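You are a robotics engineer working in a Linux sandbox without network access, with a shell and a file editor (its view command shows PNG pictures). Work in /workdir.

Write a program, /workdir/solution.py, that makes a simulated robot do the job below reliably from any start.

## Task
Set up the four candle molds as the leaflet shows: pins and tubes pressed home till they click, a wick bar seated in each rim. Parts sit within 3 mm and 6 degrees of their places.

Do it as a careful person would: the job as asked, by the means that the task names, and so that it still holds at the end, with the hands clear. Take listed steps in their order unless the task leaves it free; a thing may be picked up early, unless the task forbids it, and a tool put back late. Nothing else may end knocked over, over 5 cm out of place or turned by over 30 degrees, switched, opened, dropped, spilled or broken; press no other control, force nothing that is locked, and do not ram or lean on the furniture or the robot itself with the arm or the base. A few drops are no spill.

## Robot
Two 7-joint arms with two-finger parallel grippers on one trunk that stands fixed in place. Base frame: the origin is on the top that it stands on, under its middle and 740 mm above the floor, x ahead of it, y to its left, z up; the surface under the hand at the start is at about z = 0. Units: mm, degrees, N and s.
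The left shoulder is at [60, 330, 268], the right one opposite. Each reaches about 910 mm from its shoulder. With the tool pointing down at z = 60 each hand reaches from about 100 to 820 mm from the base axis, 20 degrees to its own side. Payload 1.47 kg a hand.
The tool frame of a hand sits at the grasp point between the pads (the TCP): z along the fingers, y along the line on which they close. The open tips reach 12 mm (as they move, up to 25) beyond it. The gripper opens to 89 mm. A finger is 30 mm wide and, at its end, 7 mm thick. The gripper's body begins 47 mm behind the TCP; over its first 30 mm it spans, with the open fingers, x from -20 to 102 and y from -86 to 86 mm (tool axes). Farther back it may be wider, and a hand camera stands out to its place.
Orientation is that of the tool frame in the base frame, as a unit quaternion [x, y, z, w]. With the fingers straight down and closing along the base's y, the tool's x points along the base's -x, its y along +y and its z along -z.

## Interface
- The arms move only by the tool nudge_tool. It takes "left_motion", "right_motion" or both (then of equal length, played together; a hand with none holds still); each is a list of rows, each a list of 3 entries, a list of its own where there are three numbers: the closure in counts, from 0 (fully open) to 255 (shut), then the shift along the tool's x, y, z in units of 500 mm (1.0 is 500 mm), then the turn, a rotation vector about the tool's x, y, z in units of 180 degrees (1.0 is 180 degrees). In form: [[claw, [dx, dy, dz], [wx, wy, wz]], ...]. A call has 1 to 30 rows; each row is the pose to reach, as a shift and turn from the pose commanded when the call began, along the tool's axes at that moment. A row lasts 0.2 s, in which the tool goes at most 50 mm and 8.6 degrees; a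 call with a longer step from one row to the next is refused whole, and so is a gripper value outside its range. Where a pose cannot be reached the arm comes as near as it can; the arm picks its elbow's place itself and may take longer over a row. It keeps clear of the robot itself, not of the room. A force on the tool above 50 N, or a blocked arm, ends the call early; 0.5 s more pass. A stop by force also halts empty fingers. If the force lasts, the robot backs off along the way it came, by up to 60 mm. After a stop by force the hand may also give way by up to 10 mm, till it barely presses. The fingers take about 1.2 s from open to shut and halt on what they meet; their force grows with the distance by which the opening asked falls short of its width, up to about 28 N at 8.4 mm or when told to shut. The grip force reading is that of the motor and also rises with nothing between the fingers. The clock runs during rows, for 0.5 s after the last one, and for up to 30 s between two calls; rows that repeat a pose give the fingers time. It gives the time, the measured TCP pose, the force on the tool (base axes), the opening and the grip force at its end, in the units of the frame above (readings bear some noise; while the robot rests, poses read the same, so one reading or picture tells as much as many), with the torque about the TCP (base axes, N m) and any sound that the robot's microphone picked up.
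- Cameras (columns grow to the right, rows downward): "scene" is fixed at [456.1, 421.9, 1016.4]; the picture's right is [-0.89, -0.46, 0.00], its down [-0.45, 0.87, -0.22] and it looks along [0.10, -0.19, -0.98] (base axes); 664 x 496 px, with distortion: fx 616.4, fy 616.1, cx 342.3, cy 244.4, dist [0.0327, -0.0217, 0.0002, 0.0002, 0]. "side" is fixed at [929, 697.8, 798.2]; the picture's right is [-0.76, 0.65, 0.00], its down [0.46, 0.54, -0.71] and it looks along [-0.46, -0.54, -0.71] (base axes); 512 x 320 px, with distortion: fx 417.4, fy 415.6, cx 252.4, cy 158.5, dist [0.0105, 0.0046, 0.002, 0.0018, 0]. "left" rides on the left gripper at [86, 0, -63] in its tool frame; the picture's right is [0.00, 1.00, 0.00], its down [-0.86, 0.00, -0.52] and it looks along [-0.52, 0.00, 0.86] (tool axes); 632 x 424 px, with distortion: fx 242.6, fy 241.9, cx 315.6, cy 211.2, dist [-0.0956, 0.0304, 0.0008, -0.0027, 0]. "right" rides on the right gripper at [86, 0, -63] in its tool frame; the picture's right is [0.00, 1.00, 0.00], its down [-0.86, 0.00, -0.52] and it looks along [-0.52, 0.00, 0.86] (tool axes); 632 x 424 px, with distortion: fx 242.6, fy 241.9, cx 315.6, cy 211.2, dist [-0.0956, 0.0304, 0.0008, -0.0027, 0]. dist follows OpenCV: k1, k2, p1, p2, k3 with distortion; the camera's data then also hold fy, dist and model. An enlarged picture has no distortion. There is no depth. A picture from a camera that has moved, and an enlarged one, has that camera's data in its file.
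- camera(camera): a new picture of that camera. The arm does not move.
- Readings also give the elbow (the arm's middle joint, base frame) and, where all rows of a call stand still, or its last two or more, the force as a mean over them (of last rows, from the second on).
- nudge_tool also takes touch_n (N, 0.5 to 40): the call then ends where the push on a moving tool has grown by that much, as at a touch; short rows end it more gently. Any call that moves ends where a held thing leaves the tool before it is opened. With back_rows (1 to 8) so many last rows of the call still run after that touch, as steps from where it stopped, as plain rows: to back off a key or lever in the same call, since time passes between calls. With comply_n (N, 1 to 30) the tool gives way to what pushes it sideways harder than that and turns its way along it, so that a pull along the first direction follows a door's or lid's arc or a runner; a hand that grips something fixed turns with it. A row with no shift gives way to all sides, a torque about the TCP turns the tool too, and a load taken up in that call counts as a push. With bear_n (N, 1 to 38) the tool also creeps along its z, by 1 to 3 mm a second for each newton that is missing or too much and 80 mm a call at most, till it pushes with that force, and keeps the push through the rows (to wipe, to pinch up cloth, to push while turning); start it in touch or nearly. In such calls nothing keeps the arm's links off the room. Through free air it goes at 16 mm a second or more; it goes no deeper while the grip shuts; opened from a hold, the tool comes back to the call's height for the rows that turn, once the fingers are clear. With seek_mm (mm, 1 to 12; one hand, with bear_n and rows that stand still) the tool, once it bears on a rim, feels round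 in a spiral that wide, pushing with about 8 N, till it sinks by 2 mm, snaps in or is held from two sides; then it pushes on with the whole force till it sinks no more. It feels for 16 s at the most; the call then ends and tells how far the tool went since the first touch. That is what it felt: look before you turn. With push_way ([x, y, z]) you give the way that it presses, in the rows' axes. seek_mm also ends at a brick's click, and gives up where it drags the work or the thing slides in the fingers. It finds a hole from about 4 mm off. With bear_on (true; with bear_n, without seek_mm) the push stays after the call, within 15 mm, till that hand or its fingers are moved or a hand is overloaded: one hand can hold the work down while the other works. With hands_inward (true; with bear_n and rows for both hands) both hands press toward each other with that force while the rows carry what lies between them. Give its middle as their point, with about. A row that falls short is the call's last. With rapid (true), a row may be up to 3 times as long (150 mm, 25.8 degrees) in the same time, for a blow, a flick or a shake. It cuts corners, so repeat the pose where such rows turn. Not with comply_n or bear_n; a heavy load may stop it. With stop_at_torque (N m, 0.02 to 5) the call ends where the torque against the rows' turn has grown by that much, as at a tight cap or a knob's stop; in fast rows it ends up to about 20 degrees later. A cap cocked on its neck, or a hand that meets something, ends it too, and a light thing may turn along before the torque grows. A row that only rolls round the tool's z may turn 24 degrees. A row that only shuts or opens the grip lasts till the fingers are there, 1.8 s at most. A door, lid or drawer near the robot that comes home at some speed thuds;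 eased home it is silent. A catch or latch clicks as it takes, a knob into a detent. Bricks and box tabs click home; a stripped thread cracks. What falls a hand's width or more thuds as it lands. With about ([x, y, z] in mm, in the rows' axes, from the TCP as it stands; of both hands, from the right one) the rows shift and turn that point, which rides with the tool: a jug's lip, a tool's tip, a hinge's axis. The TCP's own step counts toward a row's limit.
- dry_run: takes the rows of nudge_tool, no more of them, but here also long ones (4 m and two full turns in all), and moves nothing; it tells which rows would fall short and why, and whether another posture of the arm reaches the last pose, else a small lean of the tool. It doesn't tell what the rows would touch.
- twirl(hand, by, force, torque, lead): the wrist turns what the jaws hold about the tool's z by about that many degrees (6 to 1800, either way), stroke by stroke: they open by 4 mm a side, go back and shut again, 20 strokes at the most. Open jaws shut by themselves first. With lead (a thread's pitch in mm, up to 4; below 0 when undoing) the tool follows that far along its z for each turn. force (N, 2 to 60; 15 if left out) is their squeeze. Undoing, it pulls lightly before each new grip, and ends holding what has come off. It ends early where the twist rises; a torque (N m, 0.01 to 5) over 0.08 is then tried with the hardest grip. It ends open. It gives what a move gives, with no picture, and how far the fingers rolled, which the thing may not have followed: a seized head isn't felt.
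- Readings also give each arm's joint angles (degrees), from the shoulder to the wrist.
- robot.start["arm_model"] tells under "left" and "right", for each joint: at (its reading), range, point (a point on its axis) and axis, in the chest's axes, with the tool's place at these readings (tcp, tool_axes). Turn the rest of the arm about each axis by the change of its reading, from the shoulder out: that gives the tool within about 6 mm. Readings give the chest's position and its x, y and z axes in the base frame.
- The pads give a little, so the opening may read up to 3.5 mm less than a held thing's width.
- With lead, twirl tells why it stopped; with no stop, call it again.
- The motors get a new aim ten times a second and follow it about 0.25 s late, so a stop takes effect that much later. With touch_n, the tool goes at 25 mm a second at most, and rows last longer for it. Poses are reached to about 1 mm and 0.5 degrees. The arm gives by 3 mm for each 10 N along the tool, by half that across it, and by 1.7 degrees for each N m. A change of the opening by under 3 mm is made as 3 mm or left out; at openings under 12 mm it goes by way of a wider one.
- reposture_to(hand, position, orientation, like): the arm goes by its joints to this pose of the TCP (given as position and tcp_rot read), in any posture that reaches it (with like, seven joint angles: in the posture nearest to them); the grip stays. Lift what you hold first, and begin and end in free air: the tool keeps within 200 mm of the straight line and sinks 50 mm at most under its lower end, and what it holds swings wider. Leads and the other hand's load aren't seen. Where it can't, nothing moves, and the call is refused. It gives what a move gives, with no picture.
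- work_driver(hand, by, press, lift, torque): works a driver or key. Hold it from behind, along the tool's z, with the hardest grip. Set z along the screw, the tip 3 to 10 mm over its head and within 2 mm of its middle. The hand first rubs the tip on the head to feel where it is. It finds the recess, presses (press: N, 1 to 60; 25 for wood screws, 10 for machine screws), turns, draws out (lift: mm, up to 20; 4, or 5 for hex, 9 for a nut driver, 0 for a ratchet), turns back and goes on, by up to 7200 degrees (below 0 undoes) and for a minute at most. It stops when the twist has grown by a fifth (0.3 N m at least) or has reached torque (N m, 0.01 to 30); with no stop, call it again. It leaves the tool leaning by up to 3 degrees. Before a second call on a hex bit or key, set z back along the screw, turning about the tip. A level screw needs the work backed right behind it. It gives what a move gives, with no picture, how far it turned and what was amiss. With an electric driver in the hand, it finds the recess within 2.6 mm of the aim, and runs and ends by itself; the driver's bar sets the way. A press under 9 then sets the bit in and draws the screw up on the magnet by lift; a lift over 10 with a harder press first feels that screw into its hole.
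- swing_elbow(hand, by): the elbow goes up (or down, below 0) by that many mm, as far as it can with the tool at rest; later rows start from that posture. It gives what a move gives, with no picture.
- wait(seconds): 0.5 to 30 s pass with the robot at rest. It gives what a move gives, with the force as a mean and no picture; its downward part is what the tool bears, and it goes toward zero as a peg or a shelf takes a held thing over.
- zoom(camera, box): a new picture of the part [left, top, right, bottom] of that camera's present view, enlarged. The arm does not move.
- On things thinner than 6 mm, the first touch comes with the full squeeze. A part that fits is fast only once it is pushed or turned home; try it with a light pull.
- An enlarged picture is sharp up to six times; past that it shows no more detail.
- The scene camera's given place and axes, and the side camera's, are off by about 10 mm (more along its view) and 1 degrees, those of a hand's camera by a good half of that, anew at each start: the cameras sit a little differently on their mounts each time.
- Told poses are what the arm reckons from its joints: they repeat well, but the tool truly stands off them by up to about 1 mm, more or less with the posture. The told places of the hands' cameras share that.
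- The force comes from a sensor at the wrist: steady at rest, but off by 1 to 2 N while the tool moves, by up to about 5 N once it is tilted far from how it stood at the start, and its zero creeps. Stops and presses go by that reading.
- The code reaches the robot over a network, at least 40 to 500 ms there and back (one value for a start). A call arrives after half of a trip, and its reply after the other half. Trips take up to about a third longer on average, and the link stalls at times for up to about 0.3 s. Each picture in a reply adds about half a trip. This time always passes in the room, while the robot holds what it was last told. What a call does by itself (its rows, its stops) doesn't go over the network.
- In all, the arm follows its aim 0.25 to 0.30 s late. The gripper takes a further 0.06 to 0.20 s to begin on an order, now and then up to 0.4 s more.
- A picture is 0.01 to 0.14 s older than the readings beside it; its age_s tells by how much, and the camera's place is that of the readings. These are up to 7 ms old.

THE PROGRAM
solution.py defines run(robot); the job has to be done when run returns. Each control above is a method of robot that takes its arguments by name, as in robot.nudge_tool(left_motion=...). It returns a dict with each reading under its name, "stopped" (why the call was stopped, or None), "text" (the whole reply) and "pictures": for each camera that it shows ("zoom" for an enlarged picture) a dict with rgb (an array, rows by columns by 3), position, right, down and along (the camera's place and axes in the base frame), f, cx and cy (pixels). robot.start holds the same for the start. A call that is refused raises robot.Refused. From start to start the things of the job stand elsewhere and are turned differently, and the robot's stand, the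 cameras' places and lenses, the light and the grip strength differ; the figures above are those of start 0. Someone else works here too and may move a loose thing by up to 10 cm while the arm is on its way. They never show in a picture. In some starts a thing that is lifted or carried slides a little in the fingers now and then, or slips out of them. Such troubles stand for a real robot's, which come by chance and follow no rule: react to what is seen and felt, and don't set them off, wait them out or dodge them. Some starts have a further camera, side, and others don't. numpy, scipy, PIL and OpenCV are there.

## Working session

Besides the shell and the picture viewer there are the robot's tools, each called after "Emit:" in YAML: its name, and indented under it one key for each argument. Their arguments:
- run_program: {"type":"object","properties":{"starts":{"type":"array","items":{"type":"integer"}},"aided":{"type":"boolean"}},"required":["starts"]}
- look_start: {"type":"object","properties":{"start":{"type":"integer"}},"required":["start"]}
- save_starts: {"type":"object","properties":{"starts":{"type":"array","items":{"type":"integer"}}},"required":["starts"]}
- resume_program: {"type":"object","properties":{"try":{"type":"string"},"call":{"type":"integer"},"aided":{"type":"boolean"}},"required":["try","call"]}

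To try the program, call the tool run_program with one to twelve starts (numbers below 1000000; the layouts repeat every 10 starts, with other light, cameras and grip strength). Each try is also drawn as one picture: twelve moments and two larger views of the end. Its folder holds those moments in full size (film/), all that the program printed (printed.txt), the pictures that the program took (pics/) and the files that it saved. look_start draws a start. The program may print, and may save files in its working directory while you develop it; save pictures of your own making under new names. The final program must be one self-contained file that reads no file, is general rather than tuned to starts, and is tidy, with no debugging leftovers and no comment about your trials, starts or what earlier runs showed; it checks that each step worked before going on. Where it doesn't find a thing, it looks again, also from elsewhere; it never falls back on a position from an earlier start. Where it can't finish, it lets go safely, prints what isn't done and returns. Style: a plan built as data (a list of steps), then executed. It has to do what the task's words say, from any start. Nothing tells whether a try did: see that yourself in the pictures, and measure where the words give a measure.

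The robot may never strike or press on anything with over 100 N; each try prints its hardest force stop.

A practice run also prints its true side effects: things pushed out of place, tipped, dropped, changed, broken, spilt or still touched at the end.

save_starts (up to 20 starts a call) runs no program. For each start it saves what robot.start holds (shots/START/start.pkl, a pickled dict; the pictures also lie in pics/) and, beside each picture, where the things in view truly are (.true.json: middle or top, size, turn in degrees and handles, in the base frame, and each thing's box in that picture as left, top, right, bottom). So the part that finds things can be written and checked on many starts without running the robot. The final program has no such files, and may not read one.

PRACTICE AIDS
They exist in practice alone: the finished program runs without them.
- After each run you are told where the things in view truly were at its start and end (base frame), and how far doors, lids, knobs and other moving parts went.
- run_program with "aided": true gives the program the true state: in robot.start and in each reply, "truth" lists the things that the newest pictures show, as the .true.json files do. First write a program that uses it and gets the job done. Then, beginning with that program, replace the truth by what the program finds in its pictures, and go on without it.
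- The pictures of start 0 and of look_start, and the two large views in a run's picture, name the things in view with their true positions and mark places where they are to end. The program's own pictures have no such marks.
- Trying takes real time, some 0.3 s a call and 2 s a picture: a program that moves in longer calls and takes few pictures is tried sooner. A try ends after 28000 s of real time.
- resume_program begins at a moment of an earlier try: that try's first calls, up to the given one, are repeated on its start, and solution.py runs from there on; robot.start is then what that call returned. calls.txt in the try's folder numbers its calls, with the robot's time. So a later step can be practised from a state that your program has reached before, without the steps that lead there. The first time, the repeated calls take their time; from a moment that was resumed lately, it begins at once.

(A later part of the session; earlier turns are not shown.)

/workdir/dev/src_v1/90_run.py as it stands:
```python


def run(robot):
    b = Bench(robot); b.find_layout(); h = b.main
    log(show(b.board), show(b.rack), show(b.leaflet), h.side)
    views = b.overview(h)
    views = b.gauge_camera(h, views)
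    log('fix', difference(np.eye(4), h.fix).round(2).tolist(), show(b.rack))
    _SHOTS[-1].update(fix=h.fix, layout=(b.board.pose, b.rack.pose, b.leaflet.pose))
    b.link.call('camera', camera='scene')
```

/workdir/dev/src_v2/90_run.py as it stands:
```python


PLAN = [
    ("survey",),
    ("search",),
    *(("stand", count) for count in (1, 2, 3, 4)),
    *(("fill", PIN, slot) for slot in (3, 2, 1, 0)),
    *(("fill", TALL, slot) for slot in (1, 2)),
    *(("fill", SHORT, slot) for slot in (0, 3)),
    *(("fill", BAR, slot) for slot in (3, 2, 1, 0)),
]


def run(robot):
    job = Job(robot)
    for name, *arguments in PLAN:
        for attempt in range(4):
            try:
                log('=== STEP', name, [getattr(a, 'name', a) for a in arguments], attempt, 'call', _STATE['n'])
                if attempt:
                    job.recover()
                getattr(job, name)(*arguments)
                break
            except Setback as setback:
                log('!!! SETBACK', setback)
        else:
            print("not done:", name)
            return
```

```bash
cd /workdir/dev; cat src/00* src/10_geometry.py src/45_grasps.py src/50_bench.py
```

```text
"""Sets up the four candle molds: pins, tall tubes, short tubes, then wick bars.

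Poses are 4 x 4 matrices in the base frame; lengths are mm and angles degrees.
"""
import itertools
from collections import namedtuple
from functools import cached_property

import cv2
import numpy as np
from scipy import ndimage
from scipy.optimize import least_squares
from scipy.spatial.transform import Rotation

RANDOM = np.random.default_rng(1)


class Setback(Exception):
    """An attempt did not work out; the step may look again and retry."""


# ---------------------------------------------------------------- geometry

def frame(position=(0, 0, 0), axes=np.eye(3)):
    pose = np.eye(4)
    pose[:3, :3], pose[:3, 3] = axes, position
    return pose


def shift(x=0.0, y=0.0, z=0.0):
    return frame((x, y, z))


def turn(axis, angle):
    """A turn about x, y or z; an array of angles gives an array of poses."""
    i, j = {"x": (1, 2), "y": (2, 0), "z": (0, 1)}[axis]
    angle = np.radians(angle)
    pose = np.tile(np.eye(4), np.shape(angle) + (1, 1))
    pose[..., i, i] = pose[..., j, j] = np.cos(angle)
    pose[..., j, i] = np.sin(angle)
    pose[..., i, j] = -np.sin(angle)
    return pose


def place(pose, points):
    """The points, given in the pose's frame, in the frame around it."""
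    return points @ pose[..., :3, :3].swapaxes(-1, -2) + pose[..., None, :3, 3]


def displaced(pose, change, axes=np.eye(3)):
    """The pose shifted by change[:3] and turned by change[3:], both along the given axes."""
    change = np.asarray(change, float)
    result = np.tile(pose, change.shape[:-1] + (1, 1))
    spin = Rotation.from_rotvec(change[..., 3:] @ axes.T, degrees=True).as_matrix()
    result[..., :3, :3] = spin @ pose[:3, :3]
    result[..., :3, 3] += change[..., :3] @ axes.T
    return result


def difference(start, end):
    """The shift and the rotation vector, in base axes, that lead from start to end."""
    spin = Rotation.from_matrix(end[:3, :3] @ start[:3, :3].T).as_rotvec(degrees=True)
    return np.r_[end[:3, 3] - start[:3, 3], spin]


def raised(pose, height):
    return shift(z=height) @ pose


def heading(vector):
    return np.degrees(np.arctan2(vector[1], vector[0]))


def lean(vector):
    """The angle between a unit vector and straight up."""
    return np.degrees(np.arccos(np.clip(vector[2], -1, 1)))


norm = np.linalg.norm
inverse = np.linalg.inv
UPRIGHT, DOWNWARD = np.eye(4), turn("y", 180)
CORNERS = np.array(list(itertools.product((1, -1), repeat=3)))


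class Solid:
    """A box, or a cylinder along its z, with a round bore along its z if one is given."""

    def __init__(self, pose, half, cylinder=False, bore=0.0):
        self.pose, self.half = pose, np.array(half, float)
        self.cylinder, self.bore = cylinder, bore

    def at(self, pose):
        return Solid(pose @ self.pose, self.half, self.cylinder, self.bore)

    def grown(self, growth):
        return Solid(self.pose, self.half + growth, self.cylinder)

    def local(self, points):
        return (points - self.pose[:3, 3]) @ self.pose[:3, :3]

    @cached_property
    def top(self):
        x, y, z = np.abs(self.pose[2, :3]) * self.half
        return self.pose[2, 3] + z + (np.hypot(x, y) if self.cylinder else x + y)

    @property
    def bottom(self):
        return 2 * self.pose[2, 3] - self.top

    def distance(self, points):
        """The signed distance of the points from the surface."""
        x, y, z = np.moveaxis(np.abs(self.local(points)), -1, 0)
        if self.cylinder:
            x = np.hypot(x, y) - self.half[0]
            y = np.minimum(x, 0)
        else:
            x, y = x - self.half[0], y - self.half[1]
        z = z - self.half[2]
        outside = np.sqrt(np.maximum(x, 0) ** 2 + np.maximum(y, 0) ** 2 + np.maximum(z, 0) ** 2)
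        return outside + np.minimum(np.maximum(np.maximum(x, y), z), 0)

    def hides(self, points, eye, growth=0.0):
        """Which of the points the solid hides from the eye."""
        start, half = self.local(points), np.maximum(self.half + growth, 0.01)
        way = self.local(eye) - start + 1e-9
        near, far = (-half * np.sign(way) - start) / way, (half * np.sign(way) - start) / way
        near, far = np.maximum(near.max(-1), 0), np.minimum(far.min(-1), 1)
        if self.cylinder:
            square = (way[..., :2] ** 2).sum(-1)
            closest = np.clip(-(start[..., :2] * way[..., :2]).sum(-1) / square, near, far)
            return (near < far) & (norm(start[..., :2] + closest[..., None] * way[..., :2], axis=-1) < half[0])
        return near < far

    def edges(self, eye, spacing):
        """Points on the edges and on the outline seen from the eye, with their directions."""
        points, ways = [], []

        def line(middle, axis):
            count = max(2, round(2 * self.half[axis] / spacing))
            along = ((np.arange(count) + 0.5) / count * 2 - 1) * self.half[axis]
            ways.append(np.tile(np.eye(3)[axis], (count, 1)))
            points.append(middle + along[:, None] * ways[-1])

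        def circle(radius, z):
            angle = np.linspace(0, 2 * np.pi, max(10, round(2 * np.pi * radius / spacing)), endpoint=False)
            points.append(np.c_[radius * np.cos(angle), radius * np.sin(angle), z + 0 * angle])
            ways.append(np.c_[-np.sin(angle), np.cos(angle), 0 * angle])

        eye, radius = self.local(eye), self.half[0]
        if self.bore:
            circle(self.bore, np.copysign(self.half[2], eye[2]))
        if self.cylinder:
            circle(radius, self.half[2])
            circle(radius, -self.half[2])
            if np.hypot(*eye[:2]) > radius:
                for side in (1, -1):
                    angle = np.arctan2(eye[1], eye[0]) + side * np.arccos(radius / np.hypot(*eye[:2]))
                    line(radius * np.array([np.cos(angle), np.sin(angle), 0]), 2)
        else:
            for axis, a, b in itertools.product(range(3), (1, -1), (1, -1)):
                line(self.half * np.roll([0, a, b], axis), axis)
        return place(self.pose, np.vstack(points)), np.vstack(ways) @ self.pose[:3, :3].T


def box(middle, size, bore=0.0):
    return Solid(frame(middle), np.divide(size, 2), bore=bore)


def cylinder(radius, low, high, x=0.0, y=0.0, bore=0.0):
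    return Solid(shift(x, y, (low + high) / 2), (radius, radius, (high - low) / 2), True, bore)


# ---------------------------------------------------------------- the kit

class Shape:
    """What a thing looks like: its solids, and how densely its edges are sampled."""

    def __init__(self, name, spacing, *solids):
        self.name, self.spacing, self.solids = name, spacing, solids
        self.length = 2 * solids[0].half[2]


class Thing:
    """A shape at a pose. slot is the mold that a part is in; a lost part has to be looked for.

    refused are the molds that did not take it. Once a tube has been overturned, its z is the end that belongs up.
    """

    def __init__(self, shape, pose, lost=False):
        self.shape, self.pose, self.slot, self.lost = shape, pose, None, lost
        self.refused, self.overturned = set(), 0

    @property
    def middle(self):
        return self.pose[:3, 3]

    @property
    def solids(self):
        return [solid.at(self.pose) for solid in self.shape.solids]

    @property
    def corners(self):
        return np.vstack([place(solid.pose, CORNERS * solid.half) for solid in self.solids])


MAT_TOP, PLATE_TOP, BASE_TOP, PIN_TOP = 8.0, 24.0, 36.0, 139.0
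SLOTS = (-117.0, -39.0, 39.0, 117.0)
PIN_HOLES = [(u, -84.0) for u in (-215.0, -255.0, -295.0, -335.0)]
TUBE_RADIUS, BAR_WIDTH = 23.0, 18.0

PIN = Shape("wick pin", 4, cylinder(2, -57.5, 57.5))
TALL = Shape("tall tube", 4, cylinder(TUBE_RADIUS, -45, 45, bore=20))
SHORT = Shape("short tube", 4, cylinder(TUBE_RADIUS, -30, 30, bore=20))
TIP = Shape("pin's tip", 1, cylinder(2, 0, 12))
BAR = Shape("wick bar", 2.5, box((0, 0, 2), (56, BAR_WIDTH, 10), bore=3), box((0, 0, -5), (36, BAR_WIDTH, 4)))
BASE = Shape("base", 3, cylinder(19, PLATE_TOP, BASE_TOP, bore=4.5))
RACK = Shape("rack", 7, *(cylinder(19, PLATE_TOP + 0.3, BASE_TOP, x=u) for u in SLOTS),
             box((0, 0, 16), (320, 90, 16)))
BOARD = Shape("board", 12, box((0, 0, 4), (760, 300, MAT_TOP)), box((-275, -84, 21), (160, 30, 26)))
LEAFLET = Shape("leaflet", 12, Solid(shift(0, 28.5, 132.5) @ turn("x", 27), (210, 1.5, 149)))
TUBES = (TALL, SHORT)


# ---------------------------------------------------------------- ways to take hold

# grip is the part's pose in the tool frame once the fingers are shut, widths the range that they then read.
# attitude is how the part can be put down again; with a direct grasp it can go straight into a mold.
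Grasp = namedtuple("Grasp", "cost pose balls opening widths grip attitude direct")


def hang(shape, grip, attitude, balls):
    """How far the part, and how far the hand, reach below the part's middle in an attitude."""
    part = -min(solid.at(attitude).bottom for solid in shape.solids)
    return part, (balls[:, 3] - place(attitude @ inverse(grip), balls[:, :3])[:, 2]).max()


def top_grasps(part):
    """Grasps on a standing pin or tube."""
    rod = part.pose @ turn("x", 180 * (part.pose[2, 2] < 0))
    top = part.shape.length / 2
    if part.shape is PIN:
        ways = [(0, 24, (2.5, 6), shift(z=top - 8))]
    else:
        ways = [(cost, opening, (43, 49), shift(z=top + 11.5)) for cost, opening in ((0, 68), (1, 56))]
        ways += [(2 + abs(tilt) / 30, 68, (43, 49), shift(z=top - 14) @ turn("y", tilt) @ shift(z=13))
                 for tilt in (25, -25, 45, 60)]
    for cost, opening, widths, way in ways:
        balls = hand_balls(opening, widths[1])
        for yaw in range(0, 360, 15):
            yield Grasp(cost, rod @ turn("z", yaw) @ way @ DOWNWARD, balls, opening, widths,
                        inverse(way @ DOWNWARD), turn("y", -55 * (part.shape is PIN)), cost < 2)


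def slanted_holds(shape):
    """Holds on a tube that lies along x: cost, place along it, tool pose there, grip, and whether it can stand."""
    half = shape.length / 2
    for (tilt, flip), offset, roll in itertools.product(
            [(52, 0), (44, 0), (60, 0), (66, 0), (36, 180), (28, 180), (20, 180), (20, 0), (0, 0)],
            (0, half - 24, half - 12, half - 4, 24 - half), (0, 15, -15)):
        way = turn("x", roll) @ turn("y", tilt) @ DOWNWARD @ turn("z", flip) @ shift(z=-13)
        grip = inverse(shift(offset) @ way) @ turn("y", 90)
        below, hand_below = hang(shape, grip, UPRIGHT, hand_balls(70, 46))
        stands = tilt + flip > 25 and hand_below < below - 5
        yield abs(tilt - 52) / 16 + abs(offset) / 20 + abs(roll) / 12 + 4 * (not stands), offset, way, grip, stands


def tube_grasps(part):
    """Grasps on a lying tube: square ones to stand it up, and skewed ones to fetch it from afar."""
    level = frame(part.middle, level_axes(part))
    for cost, offset, way, grip, stands in slanted_holds(part.shape):
        for skew, opening in [(0, 70), (0, 58), (12, 78), (-12, 78), (24, 88), (-24, 88),
                              *((skew, 88) for skew in (36, -36, 50, -50, 65, -65, 90))]:
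            square, balls = abs(skew) < 30, hand_balls(opening, 46)
            for end in (0, 180):
                pose = level @ turn("z", end) @ shift(offset) @ turn("z", skew) @ way
                if not square:
                    yield Grasp(cost + 6, pose, balls, opening, (43, 80), inverse(pose) @ part.pose,
                                frame(axes=part.pose[:3, :3]), False)
                elif end and part.overturned:
                    yield Grasp(cost + 8 * stands + abs(skew) / 10, pose, balls, opening, (43, 49), grip @ DOWNWARD,
                                turn("y", 270), False)
                else:
                    yield Grasp(cost + abs(skew) / 10 + (opening < 60), pose, balls, opening, (43, 49), grip,
                                UPRIGHT if stands else turn("y", 90), False)


def laying_grasps(part):
    """Grasps on a tube that stands on the wrong end: slanted ones to lay it down, else ones to move it."""
    balls = hand_balls(70, 46)
    for cost, _, _, grip, stands in slanted_holds(part.shape):
        for yaw in range(0, 360 * stands, 20):
            yield Grasp(cost, part.pose @ DOWNWARD @ turn("z", yaw) @ inverse(grip), balls, 70, (43, 49),
                        grip @ DOWNWARD, turn("y", 270), False)
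    for grasp in top_grasps(part):
        yield upside_down(grasp)._replace(cost=grasp.cost + 6)


def upside_down(grasp):
    return grasp._replace(grip=grasp.grip @ DOWNWARD, attitude=grasp.attitude @ DOWNWARD, direct=False)


def pin_grasps(part):
    """Grasps across a fallen pin, with the camera on the side of its head."""
    level = frame(part.middle, level_axes(part))
    for offset, beyond, opening in itertools.product((32, 15, 45, 0, -15), (8, 4, 0, -1.5), (18, 11)):
        pose = level @ shift(offset, 0, fingertip(opening) - beyond) @ turn("x", 180)
        yield Grasp(abs(offset - 32) / 20 - beyond / 10 + (opening < 15) / 2, pose, hand_balls(opening), opening,
                    (2.5, 6), inverse(pose) @ part.pose, frame(axes=part.pose[:3, :3]), True)


def side_grasps(part):
    """Grasps across a bar that lies plug down. Those that are rolled against it make it follow the pads."""
    for flip, tilt, roll, along, height, opening in itertools.product(
            (0, 180), (0, 15, -15, 30, -30), (0, 18, -18), (0, 16, -16), (0, 2.5), (34, 25)):
        way = turn("z", flip) @ shift(along) @ turn("y", tilt) @ shift(z=24.3 + height + abs(tilt) / 6) @ DOWNWARD
        direct = not (tilt or roll or along)
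        cost = (0 if direct else 2) + abs(tilt) / 20 + abs(roll) / 6 + abs(along) / 20 + height / 2 + (opening < 30)
        yield Grasp(cost, part.pose @ turn("x", roll) @ way, hand_balls(opening), opening, (16, 20), inverse(way),
                    UPRIGHT, direct)


def bar_grasps(part):
    """Grasps on a bar: across it, and by the ends to turn it plug down or to get it out of a tight place."""
    level = frame(part.middle, level_axes(part))
    _, across, up = part.pose[:3, 2] @ level[:3, :3]
    roll = np.degrees(np.arctan2(-across, up))
    if abs(roll) < 40:
        yield from side_grasps(part)
    swing = np.clip(roll, -80, 80)
    attitude, height = turn("x", roll - swing), part.middle[2] - min(solid.bottom for solid in part.solids)
    for flip, slant, aside, spare, opening in itertools.product(
            (0, 180), (0, 10, -10, 22, -22, 35, -35), (0, 8, -8, 12, -12), (2.5, 5, 8), (74, 65)):
        tilt = np.radians(swing * 0.44 + slant)
        depth = (height - spare - 15 * abs(np.sin(tilt)) + aside * np.sin(tilt)) / np.cos(tilt)
        pose = (level @ turn("x", np.degrees(tilt)) @ shift(0, aside, fingertip(56) - depth)
                @ turn("z", 90 + flip) @ DOWNWARD)
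        grip, balls = inverse(pose) @ part.pose, hand_balls(opening, 56)
        below, hand_below = hang(BAR, grip, attitude, balls)
        if depth > -4.5 and hand_below < below + 7:
            yield Grasp(3 + abs(slant) / 12 + abs(aside) / 10 + spare / 5 + (opening < 70), pose, balls, opening,
                        (53, 59), grip, attitude, False)


def grasps(part):
    if standing(part):
        return list(laying_grasps(part) if part.overturned and part.pose[2, 2] < 0 else top_grasps(part))
    return list({PIN: pin_grasps, BAR: bar_grasps}.get(part.shape, tube_grasps)(part))


# ---------------------------------------------------------------- the bench

SURROUNDINGS = [box((0, 0, -500), (6000, 6000, 1000)), cylinder(70, 0, 1200), box((-540, 0, 100), (1000, 3000, 200))]
LIKELY = 0.4


class Bench:
    """What the robot knows of the things on the table, and how it gets about among them."""

    def __init__(self, robot):
        self.link = Link(robot)
        self.hands = [Hand(self.link, side) for side in ("left", "right")]
        self.board = self.rack = self.leaflet = self.table = self.main = self.latest = None
        self.parts = [Thing(shape, np.eye(4), lost=True) for shape in (PIN,) * 4 + TUBES * 2 + (BAR,) * 4]
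        self.charted, self.unseen = False, [box((900, 0, 140), (1300, 2400, 280))]

    def other(self, hand):
        return self.hands[hand is self.hands[0]]

    def lost(self, *shapes):
        return [part for part in self.parts if part.lost and (part.shape in shapes or not shapes)]

    def inside(self, slot, *shapes):
        return next((part for part in self.parts if part.slot == slot and part.shape in shapes), None)

    def seat(self, shape, slot):
        """Where a part of a shape belongs in a mold."""
        height = self.inside(slot, *TUBES).shape.length + 3 if shape is BAR else shape.length / 2
        return self.rack.pose @ shift(SLOTS[slot], 0, PLATE_TOP + height)

    def molds(self):
        """The room that the finished molds take."""
        return [solid.at(self.rack.pose) for u, tube in zip(SLOTS, (SHORT, TALL, TALL, SHORT))
                for solid in (cylinder(28, 0, PLATE_TOP + tube.length + 10, u), cylinder(4, 0, PIN_TOP, u))]

    def solids(self, *ignored):
        """The solids of the furniture of the job and of all parts but the ignored and the held."""
        if not self.board:
            return []
        ignored += tuple(hand.load for hand in self.hands)
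        things = [self.board, self.rack] + [part for part in self.parts if part not in ignored and not part.lost]
        return [solid for thing in things for solid in thing.solids] + self.leaflet.solids

    def obstacles(self, hand, *ignored):
        solids = self.solids(*ignored)
        if solids:
            solids[-1] = solids[-1].grown(5 if self.charted else 15)
        if solids and (self.lost() or not self.charted):
            solids.append(box((0, 0, 70), (860, 400, 140)).at(self.board.pose))
        near = [cube for cube in self.other(hand).body() if norm(cube.pose[:3, 3] - hand.arm.shoulder) < 1000]
        return SURROUNDINGS + self.unseen + solids + near

    def reach(self, hand, options, obstacles, hover=0.0, enough=6):
        """The best of the options (cost, tool pose, tool balls, ...) that the hand can come down to from hover
        above it, with the posture up there; None if there is none."""
        arm, now, found = hand.arm, hand.posture, []
        low, high = arm.swing(now, obstacles)
        for option in sorted(options, key=lambda option: option[0]):
            cost, pose, balls = option[:3]
            if len(found) >= enough or found and cost > min(entry[0] for entry in found):
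                break
            postures = arm.postures(pose)
            postures = postures[(low < postures[:, 0]) & (postures[:, 0] < high)]
            if not len(postures) or gap(place(pose, balls[:, :3]), balls[:, 3], obstacles) < 1:
                continue
            effort = (norm((postures - now) * (1, 1, 1, 1, 0.8, 0.8, 0.5), axis=1) / 100
                      + norm((postures - EASY_POSTURE) * (0.6, 0.3, 0.6, 0, 0.6, 0.3, 0.2), axis=1) / 100
                      + np.maximum(20 - arm.slack(postures), 0) / 15)
            order = np.argsort(effort)
            order = np.r_[order[:24], order[24::4]]
            postures, effort = postures[order], effort[order]
            room = arm.clearance(postures, balls, obstacles)
            postures, effort, room = postures[room > 1], effort[room > 1], room[room > 1]
            if hover and len(postures):
                for height in (hover / 2, hover):
                    postures, reached = arm.follow(postures, raised(pose, height), 2)
                    above = np.where(reached, arm.clearance(postures, balls, obstacles), -1)
                    room = np.minimum(room, above)
                effort = effort + np.maximum(20 - above, 0) / 20
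            if (room > 1).any():
                total = np.where(room > 1, cost + effort + np.maximum(8 - room, 0) / 8, np.inf)
                found.append((total.min(), option, postures[total.argmin()]))
        return min(found, key=lambda entry: entry[0])[1:] if found else None

    def go(self, hand, posture):
        """Brings a hand to a posture, after the other hand has made way."""
        self.park(self.other(hand))
        hand.travel(posture, self.obstacles(hand))

    def park(self, hand):
        posture = np.array([65 * hand.arm.outward, -35, 0, 125, 0, 90, 0]) * hand.arm.signs
        if np.abs(hand.posture - posture).max() > 10:
            hand.travel(posture, self.obstacles(hand))

    def view_from(self, hand, point, distance, wanted):
        """Points a hand's camera at a point. wanted(tilt, bearing) is the cost of looking from that side."""
        balls, options = hand.tool_balls(), []
        for tilt, bearing, farther in itertools.product((-25, -10, 5, 20, 35), range(0, 360, 15), (0, 50, 110)):
            camera = frame(point) @ turn("z", bearing + 90) @ turn("x", 180 + tilt) @ shift(z=-distance - farther)
            if not any(solid.hides(point[None], camera[:3, 3], 10)[0] for solid in self.leaflet.solids):
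                pose = camera @ turn("x", -8) @ inverse(hand.mount)
                options.append((wanted(tilt, bearing) + farther / 70, pose, balls, tilt, bearing))
        self.park(self.other(hand))
        choice = self.reach(hand, options, [solid.grown(12) for solid in self.obstacles(hand)], enough=12)
        if not choice:
            raise Setback("no place to look from")
        self.go(hand, choice[1])
        return choice[0][3:]

    def find_layout(self):
        """The rough layout from the first pictures, or from new ones with the arms out of the way."""
        pictures = self.link.robot.start["pictures"]
        for attempt in range(2 if self.board else 0, 3):
            if attempt:
                for hand in self.hands:
                    self.park(hand) if attempt > 1 else hand.move(raised(hand.pose, 120))
                pictures = {name: self.link.call("camera", camera=name)["pictures"][name] for name in pictures}
            views = []
            for name, picture in pictures.items():
                blockers = [solid for hand in self.hands for solid in (
                    [solid.at(hand.pose) for solid in hand_solids(hand.opening)] if name == hand.side else hand.body())]
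                views.append(View(picture, blockers=blockers))
            layout = find_layout(views)
            if layout:
                self.board, self.rack, self.leaflet = map(Thing, (BOARD, RACK, LEAFLET), layout)
                self.main = self.main or min(self.hands, key=lambda hand: norm(hand.arm.shoulder - self.rack.middle))
                self.unseen = []
                return
        raise Setback("the work board is not in sight")

    def overview(self):
        """Pictures of the whole board from high up."""
        views = []
        for along in (-260, 0, 260):
            self.view_from(self.main, (self.board.pose @ shift(along, 20))[:3, 3], 380, lambda tilt, _: abs(tilt) / 15)
            views.append(self.main.look())
        return views

    def views_of(self, hand, point, distance, tilts):
        """Pictures of a point, at about those tilts and each from another side."""
        views, sides = [], []
        for tilt_wanted in tilts:
            def wanted(tilt, bearing):
                apart = min([abs((bearing - side + 180) % 360 - 180) for side in sides] + [75])
                return abs(tilt - tilt_wanted) / 15 - apart / 15

            sides.append(self.view_from(hand, point, distance, wanted)[1])
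            views.append(hand.look())
        return views

    def gauge_camera(self, hand, views=()):
        """Looks at the rack from several sides to learn where it is and how the camera truly sits on the hand."""
        views = [*views, *self.views_of(hand, self.rack.middle + (0, 0, BASE_TOP), 200, (5, 35, -25, 35, 5, -25))]
        seated = [part for part in self.parts if part.slot is not None]
        built = Shape("rack", RACK.spacing, *RACK.solids, *(
            solid.at(inverse(self.rack.pose) @ self.seat(part.shape, part.slot))
            for part in seated for solid in part.shape.solids))
        hand.fix, self.rack.pose = calibrate(views, built, self.rack.pose)
        hand.calibrated = True
        for part in seated:
            part.pose = self.seat(part.shape, part.slot)
        return views

    def survey(self):
        """Finds the board, the rack, the leaflet and the parts."""
        self.charted = False
        self.find_layout()
        views = self.gauge_camera(self.main, self.overview())
        board, rack, leaflet = self.board, self.rack, self.leaflet
        board.pose, _ = fit(BOARD, rack.pose @ shift(y=50), views, [6, 6, 0, 0, 0, 1.5], rack.solids + leaflet.solids)
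        rough, _ = face_fit(views, "grey", LEAFLET.solids[0], [leaflet.pose] * 8, [15, 15, 0, 0, 0, 3])
        leaflet.pose, _ = fit(LEAFLET, rough, views, [5, 5, 0, 0, 0, 1])
        self.table, self.charted = self.table or table_top(views, board.pose), True
        for part in self.parts:
            if part.slot is None and all(part is not hand.load for hand in self.hands):
                part.pose, part.lost = board.pose, True
        self.claim(views, board.pose, (480, 240), False)
        log(show(board), show(rack), show(leaflet), self.main.side, 'fix', difference(np.eye(4), self.main.fix).round(2).tolist())

    def berths(self, family):
        """The holes and molds in which parts of a family may rest without being seated."""
        if PIN in family:
            poses = [self.board.pose @ shift(u, v, MAT_TOP + PIN.length / 2) for u, v in PIN_HOLES]
            poses += [self.seat(PIN, slot) for slot in range(4) if not self.inside(slot, PIN)]
            known = [part.middle for part in self.parts if part.shape is PIN and not part.lost]
            return [Thing(PIN, pose) for pose in poses if all(norm(pose[:3, 3] - middle) > 15 for middle in known)]
        below = TUBES if BAR in family else (PIN,)
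        slots = [slot for slot in range(4) if self.inside(slot, *below) and not self.inside(slot, *family)]
        ways = [turn("z", yaw) for yaw in range(0, 180, 20)] if BAR in family else [shift(z=1), shift(z=12)]
        return [Thing(shape, self.seat(shape, slot) @ way) for shape in family for slot in slots for way in ways]

    def claim(self, views, area, half, fallen):
        """Takes what the views show in a rectangle for the parts that are lost, which may have fallen on others."""
        for family in ((PIN,), TUBES, (BAR,)):
            lost = self.lost(*family)
            if lost:
                patch = Patch(views, area, half, self.solids(), self.table)
                found = patch.detect(family if fallen or PIN not in family else (), len(lost) + 3, self.berths(family),
                                     (MAT_TOP, PLATE_TOP + 4)[:1 + fallen])
                for part, (thing, score) in zip(lost, found):
                    log('claim', show(thing), round(score, 2))
                    if score > LIKELY:
                        self.parts[self.parts.index(part)] = thing

    def search(self):
        """Looks for the lost parts: where they were last, then all over the table."""
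        spots = [part.pose for part in self.lost()]
        spots += [self.board.pose @ shift(u, v) for v in (70, -130) for u in (0, 200, -200, 380, -380)]
        for spot in spots:
            if self.lost():
                views = self.views_of(self.main, np.r_[spot[:2, 3], MAT_TOP], 280, (10, 30))
                self.claim(views, shift(*spot[:2, 3]), (190, 190), True)
        if self.lost():
            raise Setback(f"a {self.lost()[0].shape.name} is nowhere to be seen")

    def locate(self, hand, part):
        """Takes a close look at a part from where the hand is."""
        patch = Patch([hand.look(part.corners, 25)], shift(*part.middle[:2]), (70, 70), self.solids(part), self.table)
        family = {PIN: (), BAR: (BAR,)}.get(part.shape, TUBES)
        for thing, score in patch.detect(family, 2, [Thing(part.shape, part.pose)]):
            log('locate', show(thing), round(score, 2), 'moved', thing.middle - part.middle)
            if score > LIKELY and norm(thing.middle - part.middle) < 45:
                swapped = part.shape in TUBES and thing.pose[:3, 2] @ part.pose[:3, 2] < -0.5
                part.shape, part.pose = thing.shape, thing.pose @ (DOWNWARD if swapped else UPRIGHT)
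                return
        part.lost = True
        raise Setback(f"the {part.shape.name} is not where it was")cat: 'src/00*': No such file or directory
```

```bash
cd /workdir/dev; cat src/60_job.py src/90_run.py
```

```text
# ---------------------------------------------------------------- the job

HOVER = 55.0


class Job(Bench):
    """The steps of the plan, and the moves that they are made of."""

    def loose(self, *shapes):
        return [part for part in self.parts if part.shape in shapes and part.slot is None]

    def take(self, part):
        """Picks a part up; returns the hand that holds it."""
        self.latest = part
        for looks in range(4):
            hand, grasp, posture = self.plan_grasp(part)
            above = raised(grasp.pose, HOVER)
            away = difference(hand.pose, above)
            log('grasp', show(part), 'cost', round(grasp.cost, 1), 'tilt', round(lean(-grasp.pose[:3, 2])), 'open', grasp.opening, grasp.widths, grasp.direct, posture.round())
            if looks and norm(away[:3]) < 20 and norm(away[3:]) < 12 and np.abs(posture - hand.posture).max() < 40:
                break
            self.go(hand, posture)
            hand.set_opening(grasp.opening)
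            self.locate(hand, part)
        else:
            raise Setback(f"no steady view of the {part.shape.name}")
        hand.set_opening(grasp.opening)
        hand.move(above)
        if not hand.feel(raised(grasp.pose, 8), 4):
            hand.feel(raised(grasp.pose, -5 if part.shape is PIN and not standing(part) else 0), 3, 3)
        if hand.pose[2, 3] > grasp.pose[2, 3] + 3:
            raise Setback(f"the fingers met something above the {part.shape.name}")
        hand.set_opening(0)
        if not grasp.widths[0] < hand.opening < grasp.widths[1]:
            hand.set_opening(grasp.opening)
            raise Setback(f"the fingers did not close properly on the {part.shape.name}")
        hand.load, hand.grasp, hand.grip = part, grasp, inverse(hand.pose) @ grasp.pose @ grasp.grip
        hand.grip[1, 3] = grasp.grip[1, 3]
        hand.move(raised(hand.pose, max(HOVER, self.way_up(hand))), 12)
        return hand

    def plan_grasp(self, part):
        options = grasps(part)
        for hand in (self.main, self.other(self.main)):
            self.park(self.other(hand))
            choice = self.reach(hand, options, self.obstacles(hand), HOVER)
            if choice:
                if not hand.calibrated:
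                    self.gauge_camera(hand)
                return hand, *choice
        raise Setback(f"the {part.shape.name} is out of reach")

    def free_spots(self, part):
        """Places on the board with room for a hand, each with its cost."""
        spots = Patch((), self.board.pose @ shift(y=-10), (330, 105)).grid(MAT_TOP, 15).reshape(-1, 3)
        room, headroom = (np.min([solid.distance(spots + (0, 0, height)) for solid in self.solids()[1:]], 0)
                          for height in (5, 60))
        lying = [tube.middle for tube in self.loose(*TUBES) if tube is not part and not standing(tube)]
        cost = (norm(spots - part.middle, axis=1) / 300 + np.maximum(np.maximum(50 - room, 62 - headroom), 0) / 10
                + np.maximum(np.abs(norm(spots - self.main.arm.shoulder * (1, 1, 0), axis=1) - 480) - 100, 0) / 40
                + np.maximum(place(inverse(self.board.pose), spots)[:, 1] - 40, 0) / 40
                + sum(np.maximum(200 - norm(spots - middle, axis=1), 0) / 100 for middle in lying))
        order = [i for i in np.argsort(cost) if room[i] > 36]
        return [(spots[i], cost[i]) for i in order[:6] + order[6:120:6]]

    def put_down(self, hand):
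        """Puts the held part on a free place of the board, in the attitude that its grasp allows."""
        part, grasp = hand.load, hand.grasp
        opening = min(hand.opening + 18, 88)
        balls = hand_balls(opening, hand.opening)

        def tool_pose(spot):
            below, hand_below = hang(part.shape, hand.grip, grasp.attitude, balls)
            return raised(spot, max(below, hand_below + 1.5)) @ grasp.attitude @ inverse(hand.grip)

        options = []
        for (point, cost), yaw in itertools.product(self.free_spots(part), range(0, 360, 20)):
            spot = frame(point) @ turn("z", yaw)
            pose = tool_pose(spot)
            if part.overturned:
                inward = heading(self.main.arm.shoulder - point)
                cost -= (turn("z", yaw - inward) @ grasp.attitude)[0, 2] / 2
            options.append((cost + norm(difference(hand.pose, pose)[3:]) / 150, pose, balls, spot))
        choice = self.reach(hand, options, self.obstacles(hand), HOVER - 10, 15)
        if not choice:
            raise Setback(f"no place for the {part.shape.name}")
        log('put', choice[0][3][:3, 3], 'cost', round(choice[0][0], 1), choice[1].round())
        self.go(hand, choice[1])
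        if grasp.widths[1] - grasp.widths[0] < 10:
            hand.gauge_load(hand.look(part.corners))
        pose = tool_pose(choice[0][3])
        hand.move(raised(pose, 35))
        if not hand.feel(raised(pose, 4), 4):
            hand.feel(raised(pose, -12), 3, 2)
        log('down at', round(hand.pose[2, 3] - pose[2, 3], 1))
        hand.release(opening)
        hand.move(raised(hand.pose, HOVER))
        self.locate(hand, part)

    def ready(self, shape, slot):
        """Gets a part of a shape into the main hand, held so that it can go into a mold."""
        for _ in range(12):
            hand = next((hand for hand in self.hands if hand.load), None)
            if hand is self.main and hand.load.shape is shape and hand.grasp.direct:
                return hand
            if hand:
                self.put_down(hand)
            elif self.loose(shape):
                goal = self.seat(shape, slot)[:3, 3]
                self.take(min(self.loose(shape), key=lambda part: (part is not self.latest, norm(part.middle - goal))))
            else:
                for tube in self.loose(*TUBES):
                    tube.lost = True
                raise Setback(f"no {shape.name} is left")
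        raise Setback(f"no good hold on a {shape.name}")

    def fill(self, shape, slots):
        """Puts a part into the first empty one of those molds that takes it.

        A tube that catches on no base is stood on its other end and tried again.
        """
        empty = [slot for slot in slots if not self.inside(slot, shape)]
        for _ in range(12 if empty else 0):
            hand = self.ready(shape, empty[0])
            part = hand.load
            slot = next((slot for slot in empty if slot not in part.refused), None)
            if slot is None:
                part.refused.clear()
                if shape in TUBES:
                    part.overturned += 1
                    hand.grip, hand.grasp = hand.grip @ DOWNWARD, upside_down(hand.grasp)
            elif self.insert(hand, slot):
                return
            else:
                part.refused.add(slot)
                self.lift_clear(hand)
        if empty:
            raise Setback(f"no mold takes the {shape.name}")

    def insert(self, hand, slot):
        """Brings the held part into a mold and tells whether it sits there."""
        part, shape, clicks = hand.load, hand.load.shape, self.link.clicks
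        seat = self.seat(shape, slot)
        entry = (BASE_TOP if shape is PIN else PIN_TOP) - min(solid.at(seat).bottom for solid in shape.solids)
        opening = {PIN: 20, BAR: 30}.get(shape, 60)
        balls, options = hand_balls(opening, hand.opening), []
        for yaw in range(0, 360, 180 if shape is BAR else 15):
            pose = seat @ turn("z", yaw) @ inverse(hand.grip)
            options.append((norm(difference(hand.pose, pose)[3:]) / 150, pose, balls, seat @ turn("z", yaw)))
        choice = self.reach(hand, options, self.obstacles(hand), entry + 24, 12)
        if not choice:
            self.put_down(hand)
            raise Setback(f"the {shape.name} cannot be brought into its mold as it is held")
        log('fill', shape.name, slot, choice[1].round())
        self.go(hand, choice[1])
        seat = self.sight(hand, slot, choice[0][3], entry) if lean(-hand.pose[:3, 2]) < 45 else choice[0][3]
        if not self.lower(hand, seat, entry) and part.overturned < 2 and self.link.clicks == clicks:
            return False
        hand.release(opening)
        part.pose = seat
        if shape is not BAR and not self.press(hand, seat, shape, clicks):
            return False
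        part.slot = slot
        self.lift_clear(hand)
        hand.look(part.corners)
        log('FILLED', show(part))
        return True

    def sight(self, hand, slot, seat, entry):
        """Sees the held part and its mold in one picture; corrects the grip and returns the corrected seat."""
        shape, pose = hand.load.shape, seat @ inverse(hand.grip)
        back = frame({PIN: -28, BAR: -38}.get(shape, -8) * pose[:3, 0] * (1, 1, 0))
        hand.move(back @ raised(pose, entry + (10 if shape is PIN else 24)))
        foot = self.rack.pose @ shift(SLOTS[slot])
        if shape is BAR:
            tube = self.inside(slot, *TUBES).shape
            mold = Thing(Shape("mold", 3, cylinder(TUBE_RADIUS, tube.length + 9, tube.length + PLATE_TOP, bore=20),
                               cylinder(2, tube.length + PLATE_TOP, PIN_TOP)), foot)
        else:
            mold = Thing(BASE, foot)
        held = Thing(TIP, hand.load.pose @ shift(z=-PIN.length / 2)) if shape is PIN else hand.load
        view = hand.look(np.vstack([mold.corners, held.corners]))
        if shape is PIN:
            tip, score = fit(TIP, held.pose, [view], [4, 2, 0, 0, 0, 0], axes=view.tool[:3, :3])
            slip = (tip - held.pose)[:3, 3] @ view.tool[:3, :3]
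            log('tip', slip, round(score, 2))
            hand.grip = shift(y=slip[1]) @ turn("y", np.degrees(slip[0] / 107)) @ hand.grip
        else:
            hand.gauge_load(view)
        covers = [solid.at(view.tool @ hand.grip).grown(1) for solid in shape.solids]
        found, score = fit(mold.shape, foot, [view], [2.5, 2.5, 0.3, 0, 0, 0], covers)
        log('mold', (found - foot)[:3, 3], round(score, 2))
        if score < 0.3:
            self.charted = False
            raise Setback("the mold is not where it was")
        return shift(*(found - foot)[:2, 3]) @ seat

    def lower(self, hand, seat, entry):
        """Lowers the held part into its seat; where it lands on an edge, tries the places around.

        Tells whether it is worth pressing: a tube whose catch has taken rests a little above the plate.
        """
        shape, pose = hand.load.shape, seat @ inverse(hand.grip)
        hand.move(raised(pose, entry + 10))
        start, stride = entry + 5 if shape is BAR else 17, 3.0 if shape is PIN else 1.3
        floor = -np.inf
        if shape in TUBES:
            beside = pose @ shift(y=8)
            if hand.feel(raised(beside, start)) or not hand.feel(raised(beside, 6), 3, 2):
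                raise Setback("the tube does not find its base")
            floor = hand.pose[2, 3] - (BASE_TOP - PLATE_TOP)
            hand.move(raised(hand.pose, 5))
        for x, y in [(0, 0), (1, 0), (-1, 0), (0, 1), (0, -1), (2, 0), (-2, 0), (1, 1), (-1, 1), (1, -1), (-1, -1)]:
            aim = frame(stride * (x * np.cross(pose[:3, 1], (0, 0, -1)) + y * pose[:3, 1])) @ pose
            hand.settle(raised(aim, start))
            hand.feel(raised(aim, -5), 3, 2)
            height = hand.pose[2, 3] - pose[2, 3]
            log('lowered', x, y, round(height, 1), 'above floor', round(hand.pose[2, 3] - floor, 1), 'torque', hand.reading('wrist_torque').round(3).tolist())
            if height < (2.5 if shape is BAR else 6):
                return hand.pose[2, 3] > floor + 0.7
            hand.move(raised(hand.pose, start - height))
        raise Setback(f"the {shape.name} does not go into its place")

    def press(self, hand, seat, shape, clicks):
        """Presses on the top of a pin or tube with the fingertips, harder and harder; tells whether it clicked."""
        opening = 0 if shape is PIN else 34
        top = shift(*seat[:3, 3]) @ shift(z=shape.length / 2 + fingertip(opening) + 1.5)
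        if lean(-hand.pose[:3, 2]) > 12:
            self.lift_clear(hand)
            options = [(0, raised(top, 8) @ turn("z", yaw) @ DOWNWARD, hand.tool_balls()) for yaw in range(0, 360, 30)]
            choice = self.reach(hand, options, self.obstacles(hand), 25, 12)
            if not choice:
                raise Setback(f"no room to press the {shape.name}")
            self.go(hand, choice[1])
        pose = top @ turn("z", heading(-hand.pose[:3, 0])) @ DOWNWARD
        hand.move(raised(hand.pose, pose[2, 3] + 8 - hand.pose[2, 3]))
        hand.set_opening(opening)
        hand.settle(raised(pose, 6), 0.6)
        if not hand.feel(raised(pose, -5), 3, 2) or hand.pose[2, 3] > pose[2, 3] + 4:
            raise Setback(f"the {shape.name} does not stand in its place")
        log('touch', round(hand.pose[2, 3] - pose[2, 3], 1))
        for force in (12, 17, 22, 26, 30, 34, 38):
            if self.link.clicks == clicks and hand.pose[2, 3] > pose[2, 3] - 9:
                hand.bear(force)
                log('  bear', force, difference(pose, hand.pose)[:3], hand.reading('wrist_force'), hand.opening, self.link.clicks - clicks)
        hand.bear(1)
        hand.move(raised(hand.pose, 6))
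        return self.link.clicks > clicks

    def way_up(self, hand):
        """How far a hand has to rise to be clear of everything."""
        balls, obstacles = hand.tool_balls(), [solid for solid in self.obstacles(hand) if solid.top < 200]
        return next((height for height in range(0, 190, 10)
                     if gap(place(raised(hand.pose, height), balls[:, :3]), balls[:, 3], obstacles) > 15), 0)

    def lift_clear(self, hand):
        height = self.way_up(hand)
        if height:
            hand.move(raised(hand.pose, height), 15)

    def recover(self):
        """Gets the hands clear and finds again whatever is not where it was."""
        for hand in self.hands:
            self.lift_clear(hand)
        if not self.charted:
            self.survey()
        self.search()


PLAN = [
    ("survey",),
    ("search",),
    *[("fill", PIN, (2, 3, 1, 0))] * 4,
    *[("fill", TALL, (1, 2))] * 2,
    *[("fill", SHORT, (0, 3))] * 2,
    *[("fill", BAR, (3, 2, 1, 0))] * 4,
]


def run(robot):
    job = Job(robot)
    for name, *arguments in PLAN:
        for attempt in range(4):
            try:
                log('=== STEP', name, [getattr(a, 'name', a) for a in arguments], attempt, 'call', _STATE['n'])
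                if attempt:
                    job.recover()
                getattr(job, name)(*arguments)
                break
            except Setback as setback:
                log('!!! SETBACK', setback)
        else:
            print("not done:", name)
            return
```

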